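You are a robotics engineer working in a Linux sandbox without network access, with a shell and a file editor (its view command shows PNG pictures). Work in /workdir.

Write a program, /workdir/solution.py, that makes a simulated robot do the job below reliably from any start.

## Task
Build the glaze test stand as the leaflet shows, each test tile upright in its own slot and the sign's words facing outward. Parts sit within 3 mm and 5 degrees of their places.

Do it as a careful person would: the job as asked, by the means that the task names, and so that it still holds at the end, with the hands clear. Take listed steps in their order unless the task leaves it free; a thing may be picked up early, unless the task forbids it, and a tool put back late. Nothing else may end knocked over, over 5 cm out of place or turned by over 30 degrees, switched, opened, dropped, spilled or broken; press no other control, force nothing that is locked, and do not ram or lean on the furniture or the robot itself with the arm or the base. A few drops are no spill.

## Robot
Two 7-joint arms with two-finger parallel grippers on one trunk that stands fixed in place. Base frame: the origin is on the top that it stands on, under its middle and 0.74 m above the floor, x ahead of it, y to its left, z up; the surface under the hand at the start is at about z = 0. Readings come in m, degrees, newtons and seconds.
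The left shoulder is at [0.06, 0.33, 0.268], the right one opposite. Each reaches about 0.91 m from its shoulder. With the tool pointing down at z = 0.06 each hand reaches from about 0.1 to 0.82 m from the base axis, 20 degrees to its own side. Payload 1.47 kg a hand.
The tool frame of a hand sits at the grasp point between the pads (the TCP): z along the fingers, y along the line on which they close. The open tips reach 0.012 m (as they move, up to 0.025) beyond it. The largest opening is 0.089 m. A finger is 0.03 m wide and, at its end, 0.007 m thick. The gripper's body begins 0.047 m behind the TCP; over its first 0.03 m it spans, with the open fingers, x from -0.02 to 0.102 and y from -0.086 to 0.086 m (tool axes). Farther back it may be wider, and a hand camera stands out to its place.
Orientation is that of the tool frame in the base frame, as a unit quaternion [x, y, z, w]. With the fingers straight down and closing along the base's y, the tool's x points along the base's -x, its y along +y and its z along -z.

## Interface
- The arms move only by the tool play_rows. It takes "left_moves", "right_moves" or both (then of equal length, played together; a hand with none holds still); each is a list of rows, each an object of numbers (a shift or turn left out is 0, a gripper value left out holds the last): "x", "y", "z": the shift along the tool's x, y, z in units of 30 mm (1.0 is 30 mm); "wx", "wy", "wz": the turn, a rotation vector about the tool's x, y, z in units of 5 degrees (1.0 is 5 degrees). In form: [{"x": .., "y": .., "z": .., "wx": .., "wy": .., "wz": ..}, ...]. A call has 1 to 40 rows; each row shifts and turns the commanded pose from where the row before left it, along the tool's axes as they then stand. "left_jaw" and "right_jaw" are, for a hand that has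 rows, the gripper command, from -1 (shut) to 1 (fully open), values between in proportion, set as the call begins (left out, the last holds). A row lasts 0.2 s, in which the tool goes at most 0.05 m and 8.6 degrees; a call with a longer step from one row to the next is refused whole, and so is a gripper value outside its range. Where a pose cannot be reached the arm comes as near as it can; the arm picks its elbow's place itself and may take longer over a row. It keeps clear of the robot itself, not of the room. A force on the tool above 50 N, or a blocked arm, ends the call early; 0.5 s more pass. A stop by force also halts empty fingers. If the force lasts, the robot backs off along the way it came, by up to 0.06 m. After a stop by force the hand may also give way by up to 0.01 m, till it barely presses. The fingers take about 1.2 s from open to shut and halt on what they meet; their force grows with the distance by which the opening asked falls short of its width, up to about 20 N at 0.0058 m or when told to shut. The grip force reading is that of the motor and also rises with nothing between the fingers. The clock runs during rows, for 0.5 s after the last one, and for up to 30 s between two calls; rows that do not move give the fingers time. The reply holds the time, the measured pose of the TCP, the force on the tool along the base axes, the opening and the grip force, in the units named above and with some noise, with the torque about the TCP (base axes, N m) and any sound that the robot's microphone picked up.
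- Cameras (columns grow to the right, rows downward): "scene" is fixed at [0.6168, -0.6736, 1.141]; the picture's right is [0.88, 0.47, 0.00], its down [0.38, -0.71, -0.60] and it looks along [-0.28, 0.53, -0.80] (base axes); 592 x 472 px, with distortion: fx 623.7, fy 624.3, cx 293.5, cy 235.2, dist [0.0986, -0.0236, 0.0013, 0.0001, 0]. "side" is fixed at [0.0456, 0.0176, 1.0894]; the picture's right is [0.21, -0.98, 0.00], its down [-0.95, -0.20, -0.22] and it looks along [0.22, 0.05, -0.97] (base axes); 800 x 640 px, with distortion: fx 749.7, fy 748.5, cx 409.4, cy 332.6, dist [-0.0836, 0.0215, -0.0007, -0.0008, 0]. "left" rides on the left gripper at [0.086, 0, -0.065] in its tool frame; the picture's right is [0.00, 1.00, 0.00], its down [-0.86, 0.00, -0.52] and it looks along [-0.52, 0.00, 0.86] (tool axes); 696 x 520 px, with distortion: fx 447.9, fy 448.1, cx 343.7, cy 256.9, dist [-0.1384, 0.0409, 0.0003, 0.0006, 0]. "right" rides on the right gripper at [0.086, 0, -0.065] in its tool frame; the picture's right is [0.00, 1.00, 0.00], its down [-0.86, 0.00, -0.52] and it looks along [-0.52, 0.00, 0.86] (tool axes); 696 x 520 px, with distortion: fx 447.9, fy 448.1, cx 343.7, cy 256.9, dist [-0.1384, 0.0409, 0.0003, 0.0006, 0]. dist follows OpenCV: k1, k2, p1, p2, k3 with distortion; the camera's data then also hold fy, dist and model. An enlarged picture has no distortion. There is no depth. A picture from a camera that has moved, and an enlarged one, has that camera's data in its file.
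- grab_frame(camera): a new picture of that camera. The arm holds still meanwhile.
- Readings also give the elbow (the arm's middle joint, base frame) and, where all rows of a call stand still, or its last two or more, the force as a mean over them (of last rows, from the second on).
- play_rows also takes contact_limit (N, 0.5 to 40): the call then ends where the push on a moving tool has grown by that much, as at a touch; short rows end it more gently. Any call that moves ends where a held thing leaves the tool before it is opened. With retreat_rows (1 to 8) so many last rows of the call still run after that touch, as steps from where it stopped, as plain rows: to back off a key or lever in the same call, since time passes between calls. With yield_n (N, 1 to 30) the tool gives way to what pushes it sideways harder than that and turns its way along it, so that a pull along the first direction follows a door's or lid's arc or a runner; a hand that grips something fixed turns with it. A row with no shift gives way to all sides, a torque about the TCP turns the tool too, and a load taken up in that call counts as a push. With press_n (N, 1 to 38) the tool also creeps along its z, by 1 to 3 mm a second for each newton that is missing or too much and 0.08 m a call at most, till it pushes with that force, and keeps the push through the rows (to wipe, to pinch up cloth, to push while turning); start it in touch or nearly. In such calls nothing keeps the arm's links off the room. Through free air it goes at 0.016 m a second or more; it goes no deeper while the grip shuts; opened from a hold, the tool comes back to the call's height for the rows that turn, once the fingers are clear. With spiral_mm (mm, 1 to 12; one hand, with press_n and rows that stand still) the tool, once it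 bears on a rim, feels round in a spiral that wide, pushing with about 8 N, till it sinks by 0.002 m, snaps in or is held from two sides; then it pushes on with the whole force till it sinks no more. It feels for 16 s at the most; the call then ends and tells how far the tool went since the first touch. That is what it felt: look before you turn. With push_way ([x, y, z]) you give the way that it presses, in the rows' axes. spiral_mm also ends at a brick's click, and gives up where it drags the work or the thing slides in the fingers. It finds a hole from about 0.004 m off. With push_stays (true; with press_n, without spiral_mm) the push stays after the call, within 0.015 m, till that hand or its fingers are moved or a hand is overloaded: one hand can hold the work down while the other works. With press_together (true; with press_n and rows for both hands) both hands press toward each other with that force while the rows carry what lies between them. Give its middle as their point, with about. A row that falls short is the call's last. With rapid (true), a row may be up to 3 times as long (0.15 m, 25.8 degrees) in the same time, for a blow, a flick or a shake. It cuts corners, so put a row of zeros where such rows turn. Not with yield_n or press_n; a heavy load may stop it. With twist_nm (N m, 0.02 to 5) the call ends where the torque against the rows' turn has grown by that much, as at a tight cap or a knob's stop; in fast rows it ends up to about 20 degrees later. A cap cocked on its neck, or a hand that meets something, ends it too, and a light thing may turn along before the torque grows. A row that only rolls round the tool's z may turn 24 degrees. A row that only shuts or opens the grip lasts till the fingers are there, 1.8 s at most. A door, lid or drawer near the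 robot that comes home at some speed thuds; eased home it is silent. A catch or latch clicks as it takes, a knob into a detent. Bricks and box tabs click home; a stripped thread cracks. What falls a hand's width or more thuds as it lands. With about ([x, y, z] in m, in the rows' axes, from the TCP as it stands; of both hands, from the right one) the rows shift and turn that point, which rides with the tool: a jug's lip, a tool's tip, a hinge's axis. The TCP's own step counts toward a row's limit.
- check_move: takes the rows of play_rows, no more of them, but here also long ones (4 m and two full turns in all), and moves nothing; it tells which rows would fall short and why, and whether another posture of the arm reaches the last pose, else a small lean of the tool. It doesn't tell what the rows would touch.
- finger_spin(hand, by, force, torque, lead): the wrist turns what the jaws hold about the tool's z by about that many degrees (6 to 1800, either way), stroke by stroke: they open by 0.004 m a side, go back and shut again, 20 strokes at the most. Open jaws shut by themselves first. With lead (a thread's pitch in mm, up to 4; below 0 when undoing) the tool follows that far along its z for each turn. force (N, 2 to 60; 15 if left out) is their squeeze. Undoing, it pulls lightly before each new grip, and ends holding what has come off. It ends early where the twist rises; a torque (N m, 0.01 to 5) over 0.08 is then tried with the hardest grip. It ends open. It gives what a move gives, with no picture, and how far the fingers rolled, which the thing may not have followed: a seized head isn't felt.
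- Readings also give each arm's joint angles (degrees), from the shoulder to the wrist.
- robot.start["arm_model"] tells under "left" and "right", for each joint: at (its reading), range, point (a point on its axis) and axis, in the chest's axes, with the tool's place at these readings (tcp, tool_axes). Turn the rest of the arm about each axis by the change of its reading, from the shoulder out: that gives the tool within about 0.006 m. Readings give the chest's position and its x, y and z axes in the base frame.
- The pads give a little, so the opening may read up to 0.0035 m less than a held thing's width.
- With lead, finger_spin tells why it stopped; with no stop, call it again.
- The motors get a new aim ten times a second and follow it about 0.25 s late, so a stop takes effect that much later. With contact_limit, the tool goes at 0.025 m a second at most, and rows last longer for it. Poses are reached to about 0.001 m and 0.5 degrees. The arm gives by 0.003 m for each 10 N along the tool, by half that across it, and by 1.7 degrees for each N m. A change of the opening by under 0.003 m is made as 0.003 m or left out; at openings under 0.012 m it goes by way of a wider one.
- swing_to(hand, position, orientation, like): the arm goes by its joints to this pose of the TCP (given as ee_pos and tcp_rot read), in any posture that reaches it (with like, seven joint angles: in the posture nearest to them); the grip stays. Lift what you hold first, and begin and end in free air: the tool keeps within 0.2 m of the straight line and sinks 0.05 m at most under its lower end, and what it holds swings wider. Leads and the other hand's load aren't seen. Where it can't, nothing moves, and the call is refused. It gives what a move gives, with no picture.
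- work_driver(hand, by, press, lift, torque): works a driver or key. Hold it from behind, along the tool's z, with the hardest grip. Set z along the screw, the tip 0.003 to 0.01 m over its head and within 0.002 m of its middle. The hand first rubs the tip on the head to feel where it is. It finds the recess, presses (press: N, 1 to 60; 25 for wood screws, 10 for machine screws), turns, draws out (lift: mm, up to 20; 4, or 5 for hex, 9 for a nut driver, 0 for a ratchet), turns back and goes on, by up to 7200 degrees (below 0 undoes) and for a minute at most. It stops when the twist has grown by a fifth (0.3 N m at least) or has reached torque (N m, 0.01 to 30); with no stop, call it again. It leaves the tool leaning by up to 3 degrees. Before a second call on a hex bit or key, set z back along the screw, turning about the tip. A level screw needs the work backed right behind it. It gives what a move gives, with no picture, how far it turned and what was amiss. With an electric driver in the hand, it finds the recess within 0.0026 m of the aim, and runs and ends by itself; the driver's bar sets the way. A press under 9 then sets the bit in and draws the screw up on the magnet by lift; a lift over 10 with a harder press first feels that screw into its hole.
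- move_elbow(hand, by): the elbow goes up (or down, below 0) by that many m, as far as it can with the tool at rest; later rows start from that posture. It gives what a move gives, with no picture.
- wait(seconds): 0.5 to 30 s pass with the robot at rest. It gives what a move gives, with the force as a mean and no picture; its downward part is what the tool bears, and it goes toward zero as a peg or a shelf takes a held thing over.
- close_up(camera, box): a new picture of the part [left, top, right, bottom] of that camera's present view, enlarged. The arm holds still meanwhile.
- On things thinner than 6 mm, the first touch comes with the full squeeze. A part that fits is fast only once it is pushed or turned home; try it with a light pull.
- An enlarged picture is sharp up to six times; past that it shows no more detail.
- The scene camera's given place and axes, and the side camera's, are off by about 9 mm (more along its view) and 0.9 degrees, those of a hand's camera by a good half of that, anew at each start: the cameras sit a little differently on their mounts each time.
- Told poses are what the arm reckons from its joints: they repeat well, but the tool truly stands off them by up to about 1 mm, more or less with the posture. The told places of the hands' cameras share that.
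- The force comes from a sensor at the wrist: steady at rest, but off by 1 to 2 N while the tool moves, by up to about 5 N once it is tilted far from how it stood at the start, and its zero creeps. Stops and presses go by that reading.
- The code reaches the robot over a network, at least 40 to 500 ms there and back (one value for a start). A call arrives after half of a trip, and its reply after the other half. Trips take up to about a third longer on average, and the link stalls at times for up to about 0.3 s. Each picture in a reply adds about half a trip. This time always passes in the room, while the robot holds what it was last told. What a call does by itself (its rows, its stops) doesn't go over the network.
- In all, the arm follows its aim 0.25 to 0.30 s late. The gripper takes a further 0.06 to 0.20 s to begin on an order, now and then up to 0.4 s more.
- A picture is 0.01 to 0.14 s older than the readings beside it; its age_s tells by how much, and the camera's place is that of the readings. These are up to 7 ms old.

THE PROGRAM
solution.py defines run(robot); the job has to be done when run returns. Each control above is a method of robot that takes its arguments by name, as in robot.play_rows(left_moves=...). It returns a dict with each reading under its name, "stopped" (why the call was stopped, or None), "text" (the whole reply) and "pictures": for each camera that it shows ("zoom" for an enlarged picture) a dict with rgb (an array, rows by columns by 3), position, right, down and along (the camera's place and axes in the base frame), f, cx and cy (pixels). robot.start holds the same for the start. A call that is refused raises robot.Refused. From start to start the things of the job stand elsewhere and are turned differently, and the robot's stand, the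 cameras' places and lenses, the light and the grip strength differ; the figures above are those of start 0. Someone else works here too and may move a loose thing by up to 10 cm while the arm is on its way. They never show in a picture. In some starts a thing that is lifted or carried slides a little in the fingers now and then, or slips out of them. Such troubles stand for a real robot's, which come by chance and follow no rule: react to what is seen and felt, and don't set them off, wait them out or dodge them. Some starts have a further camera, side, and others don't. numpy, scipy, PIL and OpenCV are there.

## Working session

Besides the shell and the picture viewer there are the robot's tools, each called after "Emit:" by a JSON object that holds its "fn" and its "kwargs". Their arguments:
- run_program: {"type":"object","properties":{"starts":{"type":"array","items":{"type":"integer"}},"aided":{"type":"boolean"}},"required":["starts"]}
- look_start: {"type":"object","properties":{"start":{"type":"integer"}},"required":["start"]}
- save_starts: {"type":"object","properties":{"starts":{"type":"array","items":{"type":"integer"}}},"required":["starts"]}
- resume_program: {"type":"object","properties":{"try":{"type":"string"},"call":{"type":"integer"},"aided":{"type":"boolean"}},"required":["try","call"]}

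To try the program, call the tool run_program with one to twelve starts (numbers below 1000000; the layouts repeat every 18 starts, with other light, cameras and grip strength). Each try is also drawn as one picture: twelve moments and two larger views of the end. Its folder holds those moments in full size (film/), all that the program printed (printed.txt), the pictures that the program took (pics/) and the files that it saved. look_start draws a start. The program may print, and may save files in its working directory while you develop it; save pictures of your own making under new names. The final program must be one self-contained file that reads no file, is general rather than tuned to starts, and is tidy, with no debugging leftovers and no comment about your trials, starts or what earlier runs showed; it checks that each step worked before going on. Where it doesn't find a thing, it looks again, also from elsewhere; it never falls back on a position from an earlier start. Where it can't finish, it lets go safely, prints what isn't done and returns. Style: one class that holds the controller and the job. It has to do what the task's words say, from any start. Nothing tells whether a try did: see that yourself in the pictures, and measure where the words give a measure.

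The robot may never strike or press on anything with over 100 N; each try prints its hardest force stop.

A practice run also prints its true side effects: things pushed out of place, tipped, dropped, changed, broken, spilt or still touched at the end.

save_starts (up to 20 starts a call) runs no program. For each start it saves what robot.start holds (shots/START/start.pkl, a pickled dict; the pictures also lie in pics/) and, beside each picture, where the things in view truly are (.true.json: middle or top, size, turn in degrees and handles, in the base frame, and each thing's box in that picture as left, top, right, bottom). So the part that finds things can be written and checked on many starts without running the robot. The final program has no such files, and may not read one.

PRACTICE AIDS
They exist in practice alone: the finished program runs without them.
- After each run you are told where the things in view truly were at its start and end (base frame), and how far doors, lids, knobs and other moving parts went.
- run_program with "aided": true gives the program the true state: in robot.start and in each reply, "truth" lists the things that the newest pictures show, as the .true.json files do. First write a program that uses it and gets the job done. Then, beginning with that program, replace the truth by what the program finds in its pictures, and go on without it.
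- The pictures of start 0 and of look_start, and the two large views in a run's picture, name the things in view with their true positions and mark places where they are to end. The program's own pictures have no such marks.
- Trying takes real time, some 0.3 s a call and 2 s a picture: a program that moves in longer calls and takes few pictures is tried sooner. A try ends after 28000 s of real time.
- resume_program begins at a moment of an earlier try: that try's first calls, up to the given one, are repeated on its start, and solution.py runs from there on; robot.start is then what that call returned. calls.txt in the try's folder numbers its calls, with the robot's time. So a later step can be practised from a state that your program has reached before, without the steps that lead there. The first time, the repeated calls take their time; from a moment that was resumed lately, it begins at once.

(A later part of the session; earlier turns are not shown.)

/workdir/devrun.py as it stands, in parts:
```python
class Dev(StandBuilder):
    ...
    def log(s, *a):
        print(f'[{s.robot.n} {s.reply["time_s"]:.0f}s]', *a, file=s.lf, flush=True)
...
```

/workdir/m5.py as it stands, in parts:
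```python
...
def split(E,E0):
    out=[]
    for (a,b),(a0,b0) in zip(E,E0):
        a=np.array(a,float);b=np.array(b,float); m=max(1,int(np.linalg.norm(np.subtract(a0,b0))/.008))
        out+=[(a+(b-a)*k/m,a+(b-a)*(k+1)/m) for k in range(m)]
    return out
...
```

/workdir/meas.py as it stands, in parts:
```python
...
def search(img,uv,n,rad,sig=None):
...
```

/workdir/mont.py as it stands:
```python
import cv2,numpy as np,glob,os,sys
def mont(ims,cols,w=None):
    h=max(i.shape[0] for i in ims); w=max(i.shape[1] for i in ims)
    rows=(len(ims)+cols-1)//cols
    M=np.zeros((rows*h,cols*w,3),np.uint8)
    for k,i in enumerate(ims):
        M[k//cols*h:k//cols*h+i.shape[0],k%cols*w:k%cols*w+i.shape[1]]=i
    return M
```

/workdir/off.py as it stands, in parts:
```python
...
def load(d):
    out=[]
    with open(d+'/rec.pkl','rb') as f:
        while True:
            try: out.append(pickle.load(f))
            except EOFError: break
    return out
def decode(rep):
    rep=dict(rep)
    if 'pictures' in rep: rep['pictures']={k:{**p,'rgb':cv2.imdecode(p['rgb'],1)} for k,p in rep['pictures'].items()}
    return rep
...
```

Emit:
{"fn": "run_program", "kwargs": {"starts": [0,2,3,5]}}

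```text
start 0: the program ran to its end; ended at 521 s after 299 calls; force stops 0; side effects: gt red tile is still touched; picture: runs/014_start0/film.png
truly, at the start (base frame, m): stepped side middle [0.338, 0.257, 0.057], turned -98.0 degrees; stepped side middle [0.33, 0.201, 0.057], turned -98.0 degrees; title sign middle [0.249, 0.241, 0.024], turned -98.0 degrees; slotted rail middle [0.277, 0.343, 0.009], turned -6.0 degrees; red test tile middle [0.385, -0.23, 0.034], turned -65.0 degrees; orange test tile middle [0.408, -0.155, 0.034], turned -65.0 degrees; yellow test tile middle [0.338, -0.252, 0.034], turned -65.0 degrees; slotted rail middle [0.33, 0.4, 0.009], turned 0.0 degrees; green test tile middle [0.363, -0.305, 0.034], turned -65.0 degrees; white test tile middle [0.457, -0.26, 0.034], turned -65.0 degrees; blue test tile middle [0.361, -0.177, 0.034], turned -65.0 degrees; slotted rail middle [0.217, 0.502, 0.009], turned -28.0 degrees; purple test tile middle [0.433, -0.208, 0.034], turned -65.0 degrees; pink test tile middle [0.41, -0.282, 0.034], turned -65.0 degrees; black test tile middle [0.314, -0.199, 0.034], turned -65.0 degrees; parts block middle [0.319, 0.231, 0.008], turned -98.0 degrees
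truly, at the end (base frame, m): stepped side middle [0.333, 0.12, 0.058], turned -90.0 degrees; stepped side middle [0.332, -0.08, 0.058], turned -90.0 degrees; title sign middle [0.249, 0.241, 0.024], turned -98.0 degrees; slotted rail middle [0.293, 0.021, 0.042], turned -90.0 degrees; red test tile middle [0.296, 0.079, 0.08], turned 90.0 degrees; orange test tile middle [0.408, -0.155, 0.034], turned -65.0 degrees; yellow test tile middle [0.338, -0.252, 0.034], turned -65.0 degrees; slotted rail middle [0.333, 0.02, 0.072], turned -90.0 degrees; green test tile middle [0.334, 0.078, 0.097], turned 90.0 degrees; white test tile middle [0.334, 0.019, 0.097], turned 90.0 degrees; blue test tile middle [0.334, -0.039, 0.097], turned 90.0 degrees; slotted rail middle [0.373, 0.02, 0.102], turned -90.0 degrees; purple test tile middle [0.373, 0.077, 0.127], turned 91.0 degrees; pink test tile middle [0.373, 0.019, 0.127], turned 90.0 degrees; black test tile middle [0.374, -0.038, 0.127], turned 90.0 degrees; slate plinth middle [0.32, 0.02, 0.009], turned -90.0 degrees
Not done: the red tile is not in its place

start 2: the program ran to its end; ended at 295 s after 157 calls; force stops 0; side effects: none; picture: runs/014_start2/film.png
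truly, at the start (base frame, m): stepped side middle [0.33, 0.328, 0.057], turned -88.0 degrees; stepped side middle [0.332, 0.272, 0.057], turned -88.0 degrees; title sign middle [0.245, 0.296, 0.024], turned -88.0 degrees; slotted rail middle [0.328, 0.4, 0.009], turned -2.0 degrees; red test tile middle [0.219, -0.168, 0.034], turned -83.0 degrees; orange test tile middle [0.264, -0.104, 0.034], turned -83.0 degrees; yellow test tile middle [0.167, -0.174, 0.034], turned -83.0 degrees; slotted rail middle [0.326, 0.454, 0.009], turned -2.0 degrees; green test tile middle [0.174, -0.231, 0.034], turned -83.0 degrees; white test tile middle [0.277, -0.219, 0.034], turned -83.0 degrees; blue test tile middle [0.212, -0.11, 0.034], turned -83.0 degrees; slotted rail middle [0.32, 0.526, 0.009], turned 173.0 degrees; purple test tile middle [0.271, -0.162, 0.034], turned -83.0 degrees; pink test tile middle [0.226, -0.225, 0.034], turned -83.0 degrees; black test tile middle [0.161, -0.116, 0.034], turned -83.0 degrees; leaflet middle [0.618, 0.097, 0.133], turned -98.0 degrees
truly, at the end (base frame, m): stepped side middle [0.331, 0.17, 0.058], turned -90.0 degrees; stepped side middle [0.332, -0.03, 0.058], turned -90.0 degrees; title sign middle [0.245, 0.296, 0.024], turned -88.0 degrees; slotted rail middle [0.371, 0.069, 0.102], turned -90.0 degrees; red test tile middle [0.219, -0.168, 0.034], turned -83.0 degrees; orange test tile middle [0.264, -0.104, 0.034], turned -83.0 degrees; yellow test tile middle [0.167, -0.174, 0.034], turned -83.0 degrees; slotted rail middle [0.331, 0.069, 0.072], turned -90.0 degrees; green test tile middle [0.174, -0.231, 0.034], turned -83.0 degrees; white test tile middle [0.277, -0.219, 0.034], turned -83.0 degrees; blue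 test tile middle [0.212, -0.11, 0.034], turned -83.0 degrees; slotted rail middle [0.291, 0.07, 0.042], turned 90.0 degrees; purple test tile middle [0.371, 0.128, 0.127], turned -90.0 degrees; pink test tile middle [0.226, -0.225, 0.034], turned -83.0 degrees; black test tile middle [0.161, -0.116, 0.034], turned -83.0 degrees; tile setter middle [0.219, -0.168, 0.008], turned -83.0 degrees
Not done: the pink tile is not in its place

start 3: the program ran to its end; ended at 211 s after 97 calls; force stops 0; side effects: none; picture: runs/014_start3/film.png
truly, at the start (base frame, m): stepped side middle [0.338, 0.162, 0.057], turned -72.0 degrees; stepped side middle [0.355, 0.108, 0.057], turned -72.0 degrees; title sign middle [0.264, 0.109, 0.024], turned -72.0 degrees; slotted rail middle [0.39, 0.416, 0.009], turned -157.0 degrees; red test tile middle [0.24, -0.406, 0.034], turned -63.0 degrees; orange test tile middle [0.261, -0.331, 0.034], turned -63.0 degrees; yellow test tile middle [0.194, -0.43, 0.034], turned -63.0 degrees; slotted rail middle [0.203, 0.259, 0.009], turned 0.0 degrees; green test tile middle [0.22, -0.481, 0.034], turned -63.0 degrees; white test tile middle [0.313, -0.435, 0.034], turned -63.0 degrees; blue test tile middle [0.214, -0.354, 0.034], turned -63.0 degrees; slotted rail middle [0.318, 0.314, 0.009], turned -3.0 degrees; purple test tile middle [0.287, -0.383, 0.034], turned -63.0 degrees; pink test tile middle [0.266, -0.458, 0.034], turned -63.0 degrees; black test tile middle [0.168, -0.378, 0.034], turned -63.0 degrees; leaflet middle [0.554, -0.252, 0.133], turned -90.0 degrees
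truly, at the end (base frame, m): stepped side middle [0.332, -0.03, 0.058], turned -90.0 degrees; stepped side middle [0.331, -0.23, 0.058], turned -90.0 degrees; title sign middle [0.264, 0.109, 0.024], turned -72.0 degrees; slotted rail middle [0.39, 0.416, 0.009], turned -157.0 degrees; red test tile middle [0.24, -0.406, 0.034], turned -63.0 degrees; orange test tile middle [0.261, -0.331, 0.034], turned -63.0 degrees; yellow test tile middle [0.194, -0.43, 0.034], turned -63.0 degrees; slotted rail middle [0.203, 0.259, 0.009], turned 0.0 degrees; green test tile middle [0.22, -0.481, 0.034], turned -63.0 degrees; white test tile middle [0.313, -0.435, 0.034], turned -63.0 degrees; blue test tile middle [0.214, -0.354, 0.034], turned -63.0 degrees; slotted rail middle [0.291, -0.13, 0.042], turned -90.0 degrees; purple test tile middle [0.287, -0.383, 0.034], turned -63.0 degrees; pink test tile middle [0.266, -0.458, 0.034], turned -63.0 degrees; black test tile middle [0.168, -0.378, 0.034], turned -63.0 degrees; parts block middle [0.332, 0.131, 0.008], turned -72.0 degrees
Not done: the rail is not in its place

start 5: the program ran to its end; ended at 311 s after 190 calls; force stops 0; side effects: gt purple tile is still touched; picture: runs/014_start5/film.png
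truly, at the start (base frame, m): stepped side middle [0.387, 0.269, 0.057], turned -91.0 degrees; stepped side middle [0.386, 0.213, 0.057], turned -91.0 degrees; title sign middle [0.3, 0.243, 0.024], turned -91.0 degrees; slotted rail middle [0.349, 0.356, 0.009], turned -1.0 degrees; red test tile middle [0.337, -0.243, 0.034], turned -112.0 degrees; orange test tile middle [0.407, -0.209, 0.034], turned -112.0 degrees; yellow test tile middle [0.289, -0.224, 0.034], turned -112.0 degrees; slotted rail middle [0.327, 0.407, 0.009], turned -2.0 degrees; green test tile middle [0.268, -0.278, 0.034], turned -112.0 degrees; white test tile middle [0.364, -0.316, 0.034], turned -112.0 degrees; blue test tile middle [0.359, -0.189, 0.034], turned -112.0 degrees; slotted rail middle [0.369, 0.511, 0.009], turned 11.0 degrees; purple test tile middle [0.386, -0.263, 0.034], turned -112.0 degrees; pink test tile middle [0.316, -0.297, 0.034], turned -112.0 degrees; black test tile middle [0.311, -0.17, 0.034], turned -112.0 degrees; tile setter middle [0.337, -0.243, 0.008], turned -112.0 degrees
truly, at the end (base frame, m): stepped side middle [0.332, 0.12, 0.058], turned -90.0 degrees; stepped side middle [0.332, -0.08, 0.058], turned -90.0 degrees; title sign middle [0.3, 0.243, 0.024], turned -91.0 degrees; slotted rail middle [0.293, 0.02, 0.042], turned -90.0 degrees; red test tile middle [0.337, -0.243, 0.034], turned -112.0 degrees; orange test tile middle [0.407, -0.209, 0.034], turned -112.0 degrees; yellow test tile middle [0.289, -0.224, 0.034], turned -112.0 degrees; slotted rail middle [0.373, 0.02, 0.102], turned -90.0 degrees; green test tile middle [0.268, -0.278, 0.034], turned -112.0 degrees; white test tile middle [0.364, -0.316, 0.034], turned -112.0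 degrees; blue test tile middle [0.359, -0.189, 0.034], turned -112.0 degrees; slotted rail middle [0.332, 0.02, 0.072], turned -90.0 degrees; purple test tile middle [0.374, 0.078, 0.139], turned 90.0 degrees; pink test tile middle [0.316, -0.297, 0.034], turned -112.0 degrees; black test tile middle [0.311, -0.17, 0.034], turned -112.0 degrees; slate plinth middle [0.32, 0.02, 0.009], turned -90.0 degrees
Not done: the purple tile is not in its place
```

```bash
cd /workdir; for s in 0 2 3 5; do echo == $s; grep -v "fit " runs/014_start$s/log.txt | tail -14 | cut -c1-170; done
```

```text
== 0
[285 507s]   push 14.09
[286 507s]   stuck red tile [-0.97 -0.45 13.92 -0.06 -0.29  0.42] worst 1.08 aim-told [ 0.  0.  0.  0.  0. -0.]
[288 508s]   align red tile [ 0.23  0.37 14.92 -0.03 -0.28 -0.08] worst 0.37 aim-told [ 0.  0.  0. -0.  0.  0.]
[289 512s]   STOP right stopped in row 15 (right hand): the force on the tool change [ 0.16  0.65 -3.74 -0.05  0.05 -0.13] [-0.1, -0.4, -0.6] []
[289 512s]   push 2.27
[290 512s]   stuck red tile [ 0.85  0.24  2.36 -0.01 -0.01 -0.09] worst 0.37 aim-told [ 0.  0.  0.  0. -0.  0.]
[292 514s]   align red tile [-1.29 -0.6  14.62  0.15  0.24 -0.11] worst 1.32 aim-told [ 0.  0.  0. -0. -0.  0.]
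[293 516s]   STOP right stopped in row 3 (right hand): the force on the tool changed [ -0.79   0.68 -15.54   0.01  -0.07  -0.11] [0.5, -0.8, -0.3] []
[293 516s]   push 14.1
[294 516s]   stuck red tile [-1.   -0.37 13.98  0.21  0.23 -0.11] worst 1.32 aim-told [ 0.  0.  0.  0. -0.  0.]
[296 517s]   align red tile [-0.45  0.51 14.73 -0.27 -0.03 -0.06] worst 0.51 aim-told [-0.  0.  0.  0.  0.  0.]
[297 519s]   STOP right stopped in row 5 (right hand): the force on the tool changed [  0.42   1.05 -13.54  -0.03   0.12  -0.13] [-0.5, -0.5, -1.4] []
[297 519s]   push 12.14
[298 519s]   stuck red tile [ 0.55  0.59 12.1  -0.25 -0.19 -0.04] worst 0.51 aim-told [ 0.  0.  0. -0. -0.  0.]
== 2
[134 244s]   seated 0.93 [ 0.13  0.03 -0.82 -0.21 -0.22  0.11]
[134 244s] PLAN purple tile ('right', array([ 0.  ,  0.  , 59.36]), 7, 5, 3, np.float64(3.0))
[141 262s]   jaw 0 33.8 [-0.2, -0.3, -0.1] [  33.1  -20.6    6.8  168.2    4.2   32.7 -150.8]
[147 270s]   align purple tile [ 0.29 -0.09 16.17  0.51  0.4  -0.23] worst 0.36 aim-told [-0.  0. -0.  0.  0.  0.]
[148 274s]   STOP right stopped in row 18 (right hand): the force on the tool change [ 0.01  0.24 -2.8   0.08  0.04  0.07] [-0.1, -0.4, 0.4] []
[148 274s]   push 1.48
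[149 276s]   jaw 41 40.7 [-0.1, -0.3, 0.0] [  38.7   20.1   19.3  103.9   -8.    56.7 -118.8]
[151 278s]   seated 0.87 [ 0.17 -0.27  0.59 -0.58  0.79 -0.29]
[151 278s] PLAN pink tile ('left', array([ 0.  ,  0.  , 59.36]), 7, 5, 3, np.float64(2.5))
[153 290s]   STOP left  [ -0.47  -0.1  -42.54  -0.24   0.1   -0.17] [0.2, -0.4, 0.1] ['left hand out of reach, approached as far as the arm can: row 26 (row 26: the arm w
[153 290s] PLAN pink tile ('left', array([ 0.  ,  0.  , 59.36]), 7, 5, 3, np.float64(2.5))
[155 293s]   STOP left  [  0.25  -0.21 -43.94  -0.11  -0.01  -0.17] [0.2, -0.4, 0.3] ['left hand out of reach, approached as far as the arm can: row 4 (row 4: the arm wou
[155 293s] PLAN pink tile ('left', array([ 0.  ,  0.  , 59.36]), 7, 5, 3, np.float64(2.5))
[157 295s]   STOP left  [ -0.68  -0.02 -44.04  -0.     0.    -0.17] [0.2, -0.2, 0.1] ['left hand out of reach, approached as far as the arm can: row 4 (row 4: the arm wou
== 3
[83 182s]   align rail [ 0.44  0.17 18.96 -0.21  0.18  0.21] worst 0.86 aim-told [ 0.  0. -0.  0.  0.  0.]
[85 184s]   align rail [-0.4   0.23 17.77  0.4  -0.17 -0.28] worst 0.97 aim-told [ 0.  0.  0.  0. -0. -0.]
[87 186s]   align rail [ 0.53  0.29 17.61 -0.19  0.21  0.22] worst 0.97 aim-told [-0.  0.  0.  0.  0. -0.]
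[89 187s]   align rail [-0.31  0.14 18.33 -0.08 -0.3  -0.27] worst 0.85 aim-told [ 0.  0.  0. -0. -0. -0.]
[90 193s]   STOP left stopped in row 21 (left hand): the force on the tool changed [ 0.21 -0.59 -1.42  0.   -0.27  0.02] [0.0, 0.1, 0.5] []
[90 193s]   push 0.15
[91 195s]   jaw 35 35.1 [0.0, 0.0, 0.4] [-64.6 -37.6 123.3 115.2  41.5  49.8 -54.7]
[93 197s]   seated 0.96 [-0.21  0.17 -0.41  0.14  0.35 -0.04]
[93 197s] PLAN rail ('right', array([ 0.  ,  0.  , 27.72]), 180, 5, 3, np.float64(2.5))
[95 208s]   STOP right  [  8.89  42.36 -17.68   0.     0.11  -0.21] [-0.2, 0.6, 0.7] ['right hand out of reach, approached as far as the arm can: row 19 (row 19: the arm 
[95 208s] PLAN rail ('right', array([ 0.  ,  0.  , 27.72]), 180, 5, 3, np.float64(2.5))
[96 209s]   STOP right  [  8.58  41.36 -16.68   0.     0.11  -0.21] [0.2, 0.1, 0.8] ['right hand out of reach, approached as far as the arm can: row 1 (row 1: the arm wou
[96 209s] PLAN rail ('right', array([ 0.  ,  0.  , 27.72]), 180, 5, 3, np.float64(2.5))
[97 211s]   STOP right  [  8.58  41.46 -16.68   0.     0.11  -0.21] [0.2, 0.2, 0.7] ['right hand out of reach, approached as far as the arm can: row 1 (row 1: the arm wou
== 5
[176 301s]   push 12.32
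[177 301s]   stuck purple tile [-0.43 -0.09 12.14 -0.06  0.12 -0.3 ] worst 0.58 aim-told [ 0.  0.  0.  0. -0.  0.]
[179 302s]   align purple tile [ 0.81  0.04 15.89 -0.01  0.04  0.26] worst 0.89 aim-told [ 0.  0.  0. -0.  0. -0.]
[180 304s]   STOP right stopped in row 6 (right hand): the force on the tool changed [  0.35   0.03 -13.51  -0.03   0.16  -0.09] [-0.3, -0.2, 0.3] []
[180 304s]   push 12.01
[181 304s]   stuck purple tile [-0.28  0.04 12.27 -0.05  0.22  0.21] worst 0.89 aim-told [0. 0. 0. 0. 0. 0.]
[183 305s]   align purple tile [ 1.02  0.06 14.66  0.18 -0.24  0.17] worst 1.07 aim-told [ 0.  0.  0. -0. -0. -0.]
[184 307s]   STOP right stopped in row 4 (right hand): the force on the tool changed [ -1.02   0.22 -15.28   0.07   0.03  -0.1 ] [0.1, -0.2, 1.0] []
[184 307s]   push 13.86
[185 307s]   stuck purple tile [ 0.92  0.13 13.85  0.2  -0.41  0.12] worst 1.07 aim-told [ 0.  0.  0. -0.  0.  0.]
[187 308s]   align purple tile [ 0.67 -0.12 14.92 -0.11  0.06 -0.37] worst 0.78 aim-told [ 0.  0.  0.  0. -0.  0.]
[188 310s]   STOP right stopped in row 5 (right hand): the force on the tool changed [ -0.67  -0.12 -14.94  -0.03   0.06  -0.02] [0.4, -0.2, 0.7] []
[188 310s]   push 13.48
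[189 310s]   stuck purple tile [ 0.84 -0.04 13.73 -0.07  0.08 -0.35] worst 0.78 aim-told [ 0.  0. -0.  0.  0. -0.]
```

```bash
cd /workdir && python3 - <<'E'
from off import *
for s,ks in((5,(176,180,184,188)),(0,(285,289,297))):
    L=load(f'runs/014_start{s}')
    for k in ks: print(s,k,L[k][2]['stopped'],L[k][2]['right_joint angles'])
for s,k in((2,153),(3,95)):
    L=load(f'runs/014_start{s}'); print([l for l in L[k][2]['text'].split('\n') if 'reach' in l],[L[k][2][h+x] for h in('left','right') for x in('_joint angles','_ee_pos')])
E
for s in 0 2 3 5; do echo == $s; grep -E "push|PLAN|seated" runs/014_start$s/log.txt | awk '{ if ($3=="PLAN") printf "\n%s %s: ", $4,$5; else if ($3=="push") printf "%s ", $4; else printf "| %s", $4 }'; echo; done
```

```text
5 176 stopped in row 6 (right hand): the force on the tool changed by as much as was asked; the commanded pose now lies on the row's line, as far along as the tool got [9.8, 16.0, 46.9, 112.2, -15.3, 57.3, -115.9]
5 180 stopped in row 6 (right hand): the force on the tool changed by as much as was asked; the commanded pose now lies on the row's line, as far along as the tool got [9.6, 16.0, 47.0, 112.2, -15.3, 57.3, -116.4]
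5 184 stopped in row 4 (right hand): the force on the tool changed by as much as was asked; the commanded pose now lies on the row's line, as far along as the tool got [9.5, 15.6, 47.0, 112.5, -15.2, 56.9, -116.5]
5 188 stopped in row 5 (right hand): the force on the tool changed by as much as was asked; the commanded pose now lies on the row's line, as far along as the tool got [9.7, 15.9, 46.9, 112.0, -15.2, 57.6, -116.1]
0 285 stopped in row 3 (right hand): the force on the tool changed by as much as was asked; the commanded pose now lies on the row's line, as far along as the tool got [31.8, 10.7, 29.3, 126.4, -8.2, 44.2, -114.1]
0 289 stopped in row 15 (right hand): the force on the tool changed by as much as was asked; the commanded pose now lies on the row's line, as far along as the tool got [32.1, 12.0, 29.0, 127.1, -9.3, 42.4, -112.7]
0 297 stopped in row 5 (right hand): the force on the tool changed by as much as was asked; the commanded pose now lies on the row's line, as far along as the tool got [31.7, 10.4, 29.4, 127.2, -8.2, 43.4, -113.5]
['left hand out of reach, approached as far as the arm can: row 26 (row 26: the arm would meet the other arm; short by 0.04 m and 0.0 degrees)'] [[44.8, 25.8, 35.5, 90.3, -15.6, 69.2, -89.8], [0.2262, -0.2251, 0.2129], [-11.0, -29.6, -7.5, 115.4, -4.0, 94.0, -17.8], [0.3514, -0.4497, 0.4023]]
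['right hand out of reach, approached as far as the arm can: row 19 (row 19: the arm would meet the other arm; short by 0.007 m and 0.0 degrees)'] [[-43.1, -32.6, 15.7, 116.8, 8.5, 94.7, -29.1], [0.3507, 0.4301, 0.4003], [-53.2, -44.3, 111.4, 97.7, 43.9, 69.5, 47.2], [0.2138, 0.2153, 0.1504]]
== 0

side ('left',: 0.01 | 0.79
side ('left',: 0.14 | 0.81
rail ('left',: -0.32 | 0.93
rail ('left',: 0.04 | 0.93
rail ('left',: 0.81 | 0.93
purple tile: 0.64 | 0.85
pink tile: 1.41 | 0.88
black tile: 1.15 | 0.92
green tile: 1.28 | 0.92
white tile: 1.3 | 0.91
blue tile: 10.96 11.57 11.18 1.15 | 0.9
red tile: 1.85 12.59 12.38 11.96 2.24 14.09 2.27 14.1 12.14 
== 2

side ('left',: -0.19 | 0.76
side ('left',: -0.14 | 0.79
rail ('left',: 0.15 | 0.94
rail ('left',: -0.1 | 0.94
rail ('left',: -0.66 | 0.93
purple tile: 1.48 | 0.87
pink tile: 
pink tile: 
pink tile: 
== 3

side ('left',: 0.21 | 0.85
side ('left',: -0.14 | 0.81
rail ('left',: 0.15 | 0.96
rail ('right',: 
rail ('right',: 
rail ('right',: 
== 5

side ('left',: -0.36 | 0.76
side ('left',: -0.21 | 0.78
rail ('left',: 0.09 | 0.94
rail ('left',: 0.38 | 0.91
rail ('left',: 1.67 2.06 1.39 | 0.91
purple tile: 1.78 1.92 12.24 11.48 11.87 12.32 12.01 13.86 13.48 
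```

```bash
cd /workdir && python3 - <<'E'
import cv2,glob
from mont import mont
ims=[]
for s in range(18):
    im=cv2.imread(glob.glob(f'shots/{s}/pics/*scene.png')[0]); im=cv2.resize(im,(330,263),interpolation=cv2.INTER_AREA); cv2.putText(im,str(s),(4,18),0,.6,(0,0,255),2); ims.append(im)
cv2.imwrite('v/a.png',mont(ims,5))
E
grep -hE "PLAN|seated" runs/014_start*/log.txt | awk '{ if ($3=="PLAN") n=$4; else print n, $0 }' | cut -c1-100 | sed 's/\[[0-9]* [0-9]*s\]//' | sort | head -30
```

```text
black    seated 0.92 [-1.33 -0.11  0.63  0.33  0.36 -0.11]
blue    seated 0.9 [ 0.64  0.1   0.59  0.29 -1.12 -0.25]
green    seated 0.92 [ 0.52  0.17  2.46  0.37 -0.35  0.11]
pink    seated 0.88 [ 0.33  0.15  1.53  0.32 -0.4  -0.25]
purple    seated 0.85 [-0.19  0.65 -0.36  0.88 -1.06 -0.  ]
purple    seated 0.87 [ 0.17 -0.27  0.59 -0.58  0.79 -0.29]
rail    seated 0.91 [-0.1  -0.09  0.84 -0.28  0.18  0.09]
rail    seated 0.91 [-0.12 -0.44  0.13  0.06 -0.01  0.04]
rail    seated 0.93 [ 0.13  0.03 -0.82 -0.21 -0.22  0.11]
rail    seated 0.93 [-0.03 -0.38  0.03 -0.02 -0.06 -0.1 ]
rail    seated 0.93 [-0.05  0.21  0.51 -0.44  0.19 -0.06]
rail    seated 0.93 [-0.09 -0.16 -0.6   0.02 -0.11 -0.06]
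rail    seated 0.94 [ 0.05 -0.12 -0.2   0.11 -0.36  0.12]
rail    seated 0.94 [ 0.06 -0.15  0.06 -0.03  0.31 -0.07]
rail    seated 0.94 [-0.07 -0.04 -0.01  0.08  0.09 -0.05]
rail    seated 0.96 [-0.21  0.17 -0.41  0.14  0.35 -0.04]
side    seated 0.76 [ 0.55  0.03 -0.69  0.02  0.28 -0.09]
side    seated 0.76 [-0.29  0.03 -0.84  0.06  0.37  0.05]
side    seated 0.78 [-0.25 -0.04 -0.7  -0.03  0.35 -0.01]
side    seated 0.79 [ 0.88 -0.03  0.64  0.03  0.24 -0.02]
side    seated 0.79 [-0.67 -0.07 -0.83 -0.02  0.26  0.02]
side    seated 0.81 [ 0.05  0.   -0.26 -0.    0.16  0.01]
side    seated 0.81 [-0.27  0.05 -0.42  0.05  0.23  0.01]
side    seated 0.85 [-0.02 -0.02 -0.17  0.02  0.2   0.04]
white    seated 0.91 [ 0.11  0.38  1.82  0.71 -0.09 -0.31]
```

View /workdir/v/a.png

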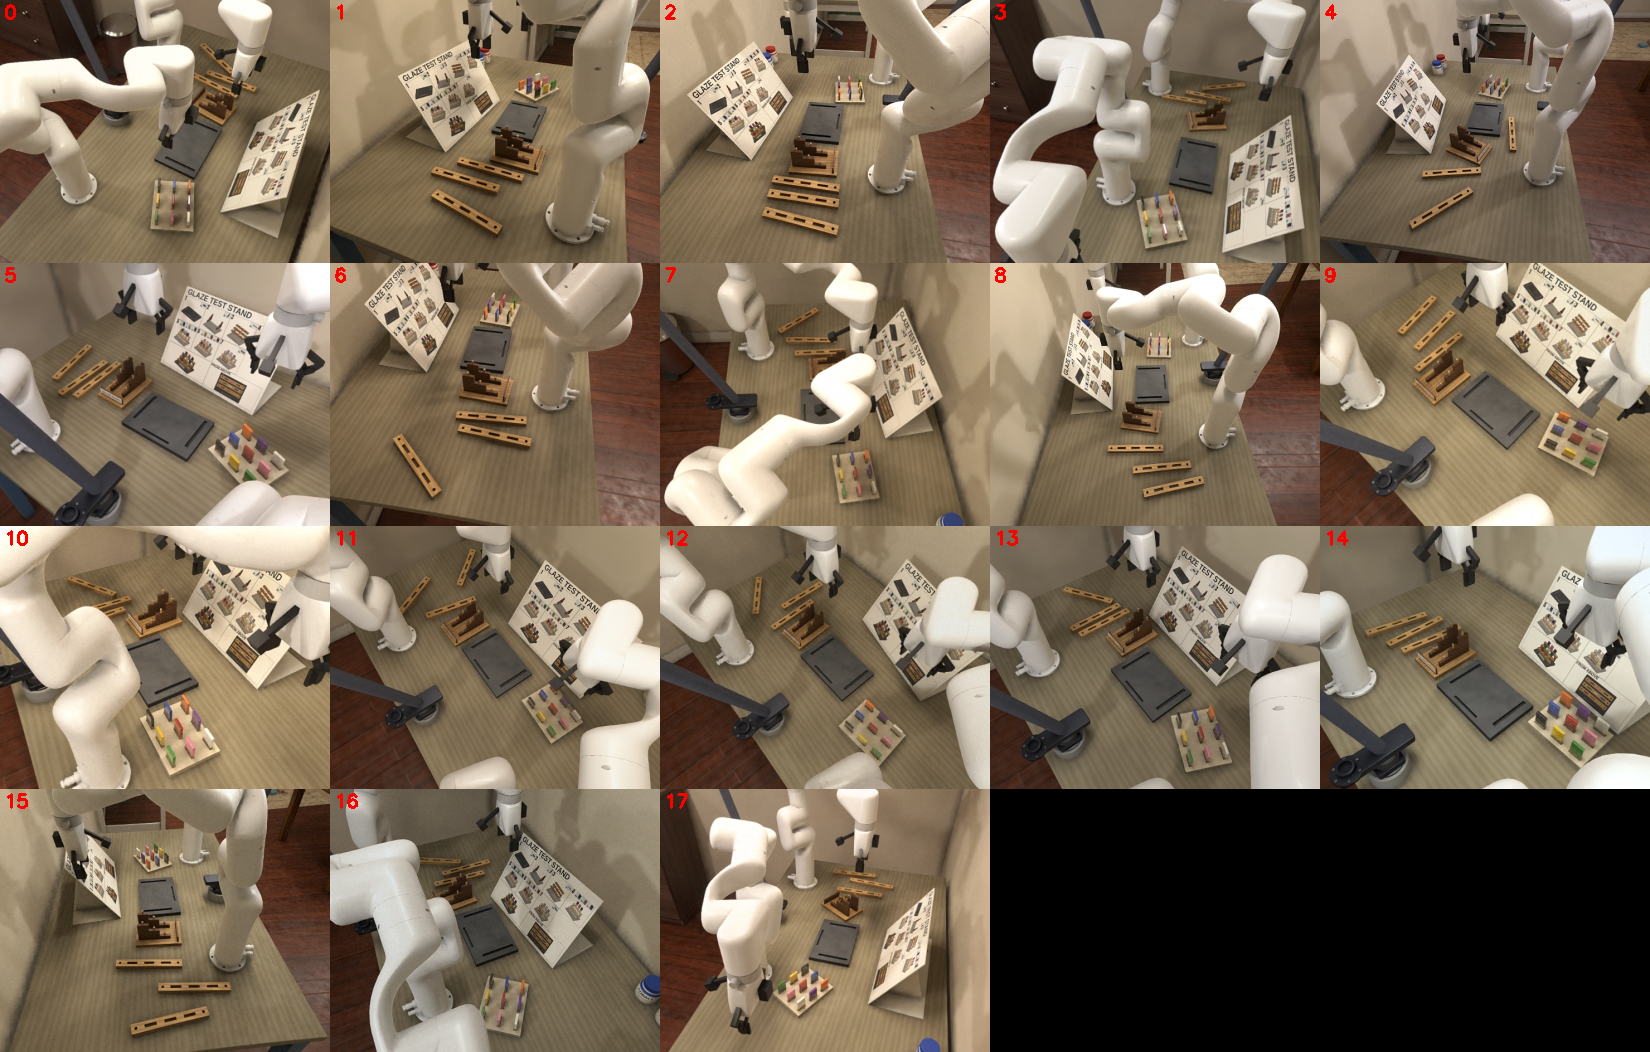

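```bash
cd /workdir && grep -hE " sign \[|costs" -A0 runs/014_start*/log.txt | cut -c1-200; grep -h -A1 costs runs/014_start*/log.txt | grep -v costs; ls -l --time-style=full-iso runs/014_start*/{state0[23]*,log.txt} | awk '{print $7,$9}' | cut -c1-8,19-; for s in 0 2 3 5; do grep -B1 " sign \[" runs/014_start$s/log.txt | head -1; done; python3 - <<'E'
from off import *
from mont import mont
ims=[]
import re
for s in(0,2,3,5):
    k=int(re.search(r'\[(\d+) \d+s\]  sign',open(f'runs/014_start{s}/log.txt').read()).group(1))
    ims.append(decode(load(f'runs/014_start{s}')[k][2])['pictures']['zoom']['rgb'][::2,::2,::-1].copy())
cv2.imwrite('v/a.png',mont(ims,4))
E
```

```text
[33 90s]   costs [[0.32 0.02 0.24 0.1  0.46 0.03 0.1  0.03 0.05]
--
[35 95s]  sign [array([4.15, 3.69, 3.16], dtype=float32)] [array([4.91, 4.58, 4.31], dtype=float32)] [241.98  -0.14 277.51]
--
[32 83s]   costs [[0.03 0.01 0.02 0.03 0.05 0.   0.01 0.06 0.04]
--
[35 89s]  sign [array([4.01, 3.55, 2.95], dtype=float32)] [array([4.89, 4.59, 4.33], dtype=float32)] [242.64  -1.99 276.39]
--
[32 88s]   costs [[0.13 0.02 0.03 0.1  0.1  0.   0.03 0.02 0.05]
--
[35 94s]  sign [array([4.18, 3.8 , 3.27], dtype=float32)] [array([5.2 , 5.04, 4.9 ], dtype=float32)] [242.06  -1.24 278.28]
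--
[32 83s]   costs [[0.02 0.05 0.02 0.03 0.05 0.07 0.02 0.04 0.04]
--
[35 89s]  sign [array([4.17, 3.76, 3.27], dtype=float32)] [array([5.01, 4.74, 4.53], dtype=float32)] [243.14   0.55 275.55]
 [0.83 1.01 1.23 1.17 1.38 1.12 0.53 1.04 1.22]]
--
 [0.92 0.68 0.82 1.02 1.18 0.98 0.77 0.97 1.25]]
--
 [0.82 0.73 0.73 0.92 1.18 0.86 0.71 1.01 1.3 ]]
--
 [1.18 1.08 0.89 0.88 1.25 0.93 0.78 0.79 0.84]]
07:54:39 runs/014_start0/log.txt
07:45:37 runs/014_start0/state035.pkl
07:49:39 runs/014_start2/log.txt
07:45:33 runs/014_start2/state035.pkl
07:47:44 runs/014_start3/log.txt
07:45:34 runs/014_start3/state035.pkl
07:50:23 runs/014_start5/log.txt
07:45:29 runs/014_start5/state035.pkl
[35 95s]    fit block 4 0.81 [-2.52  0.22  0.    0.    0.    0.19]
[35 89s]    fit block 4 0.80 [-0.44  1.05  0.    0.    0.    0.17]
[35 94s]    fit block 4 0.80 [-2.04 -0.73  0.    0.    0.    0.12]
[35 89s]    fit block 4 0.80 [0.14 0.3  0.   0.   0.   0.08]
```

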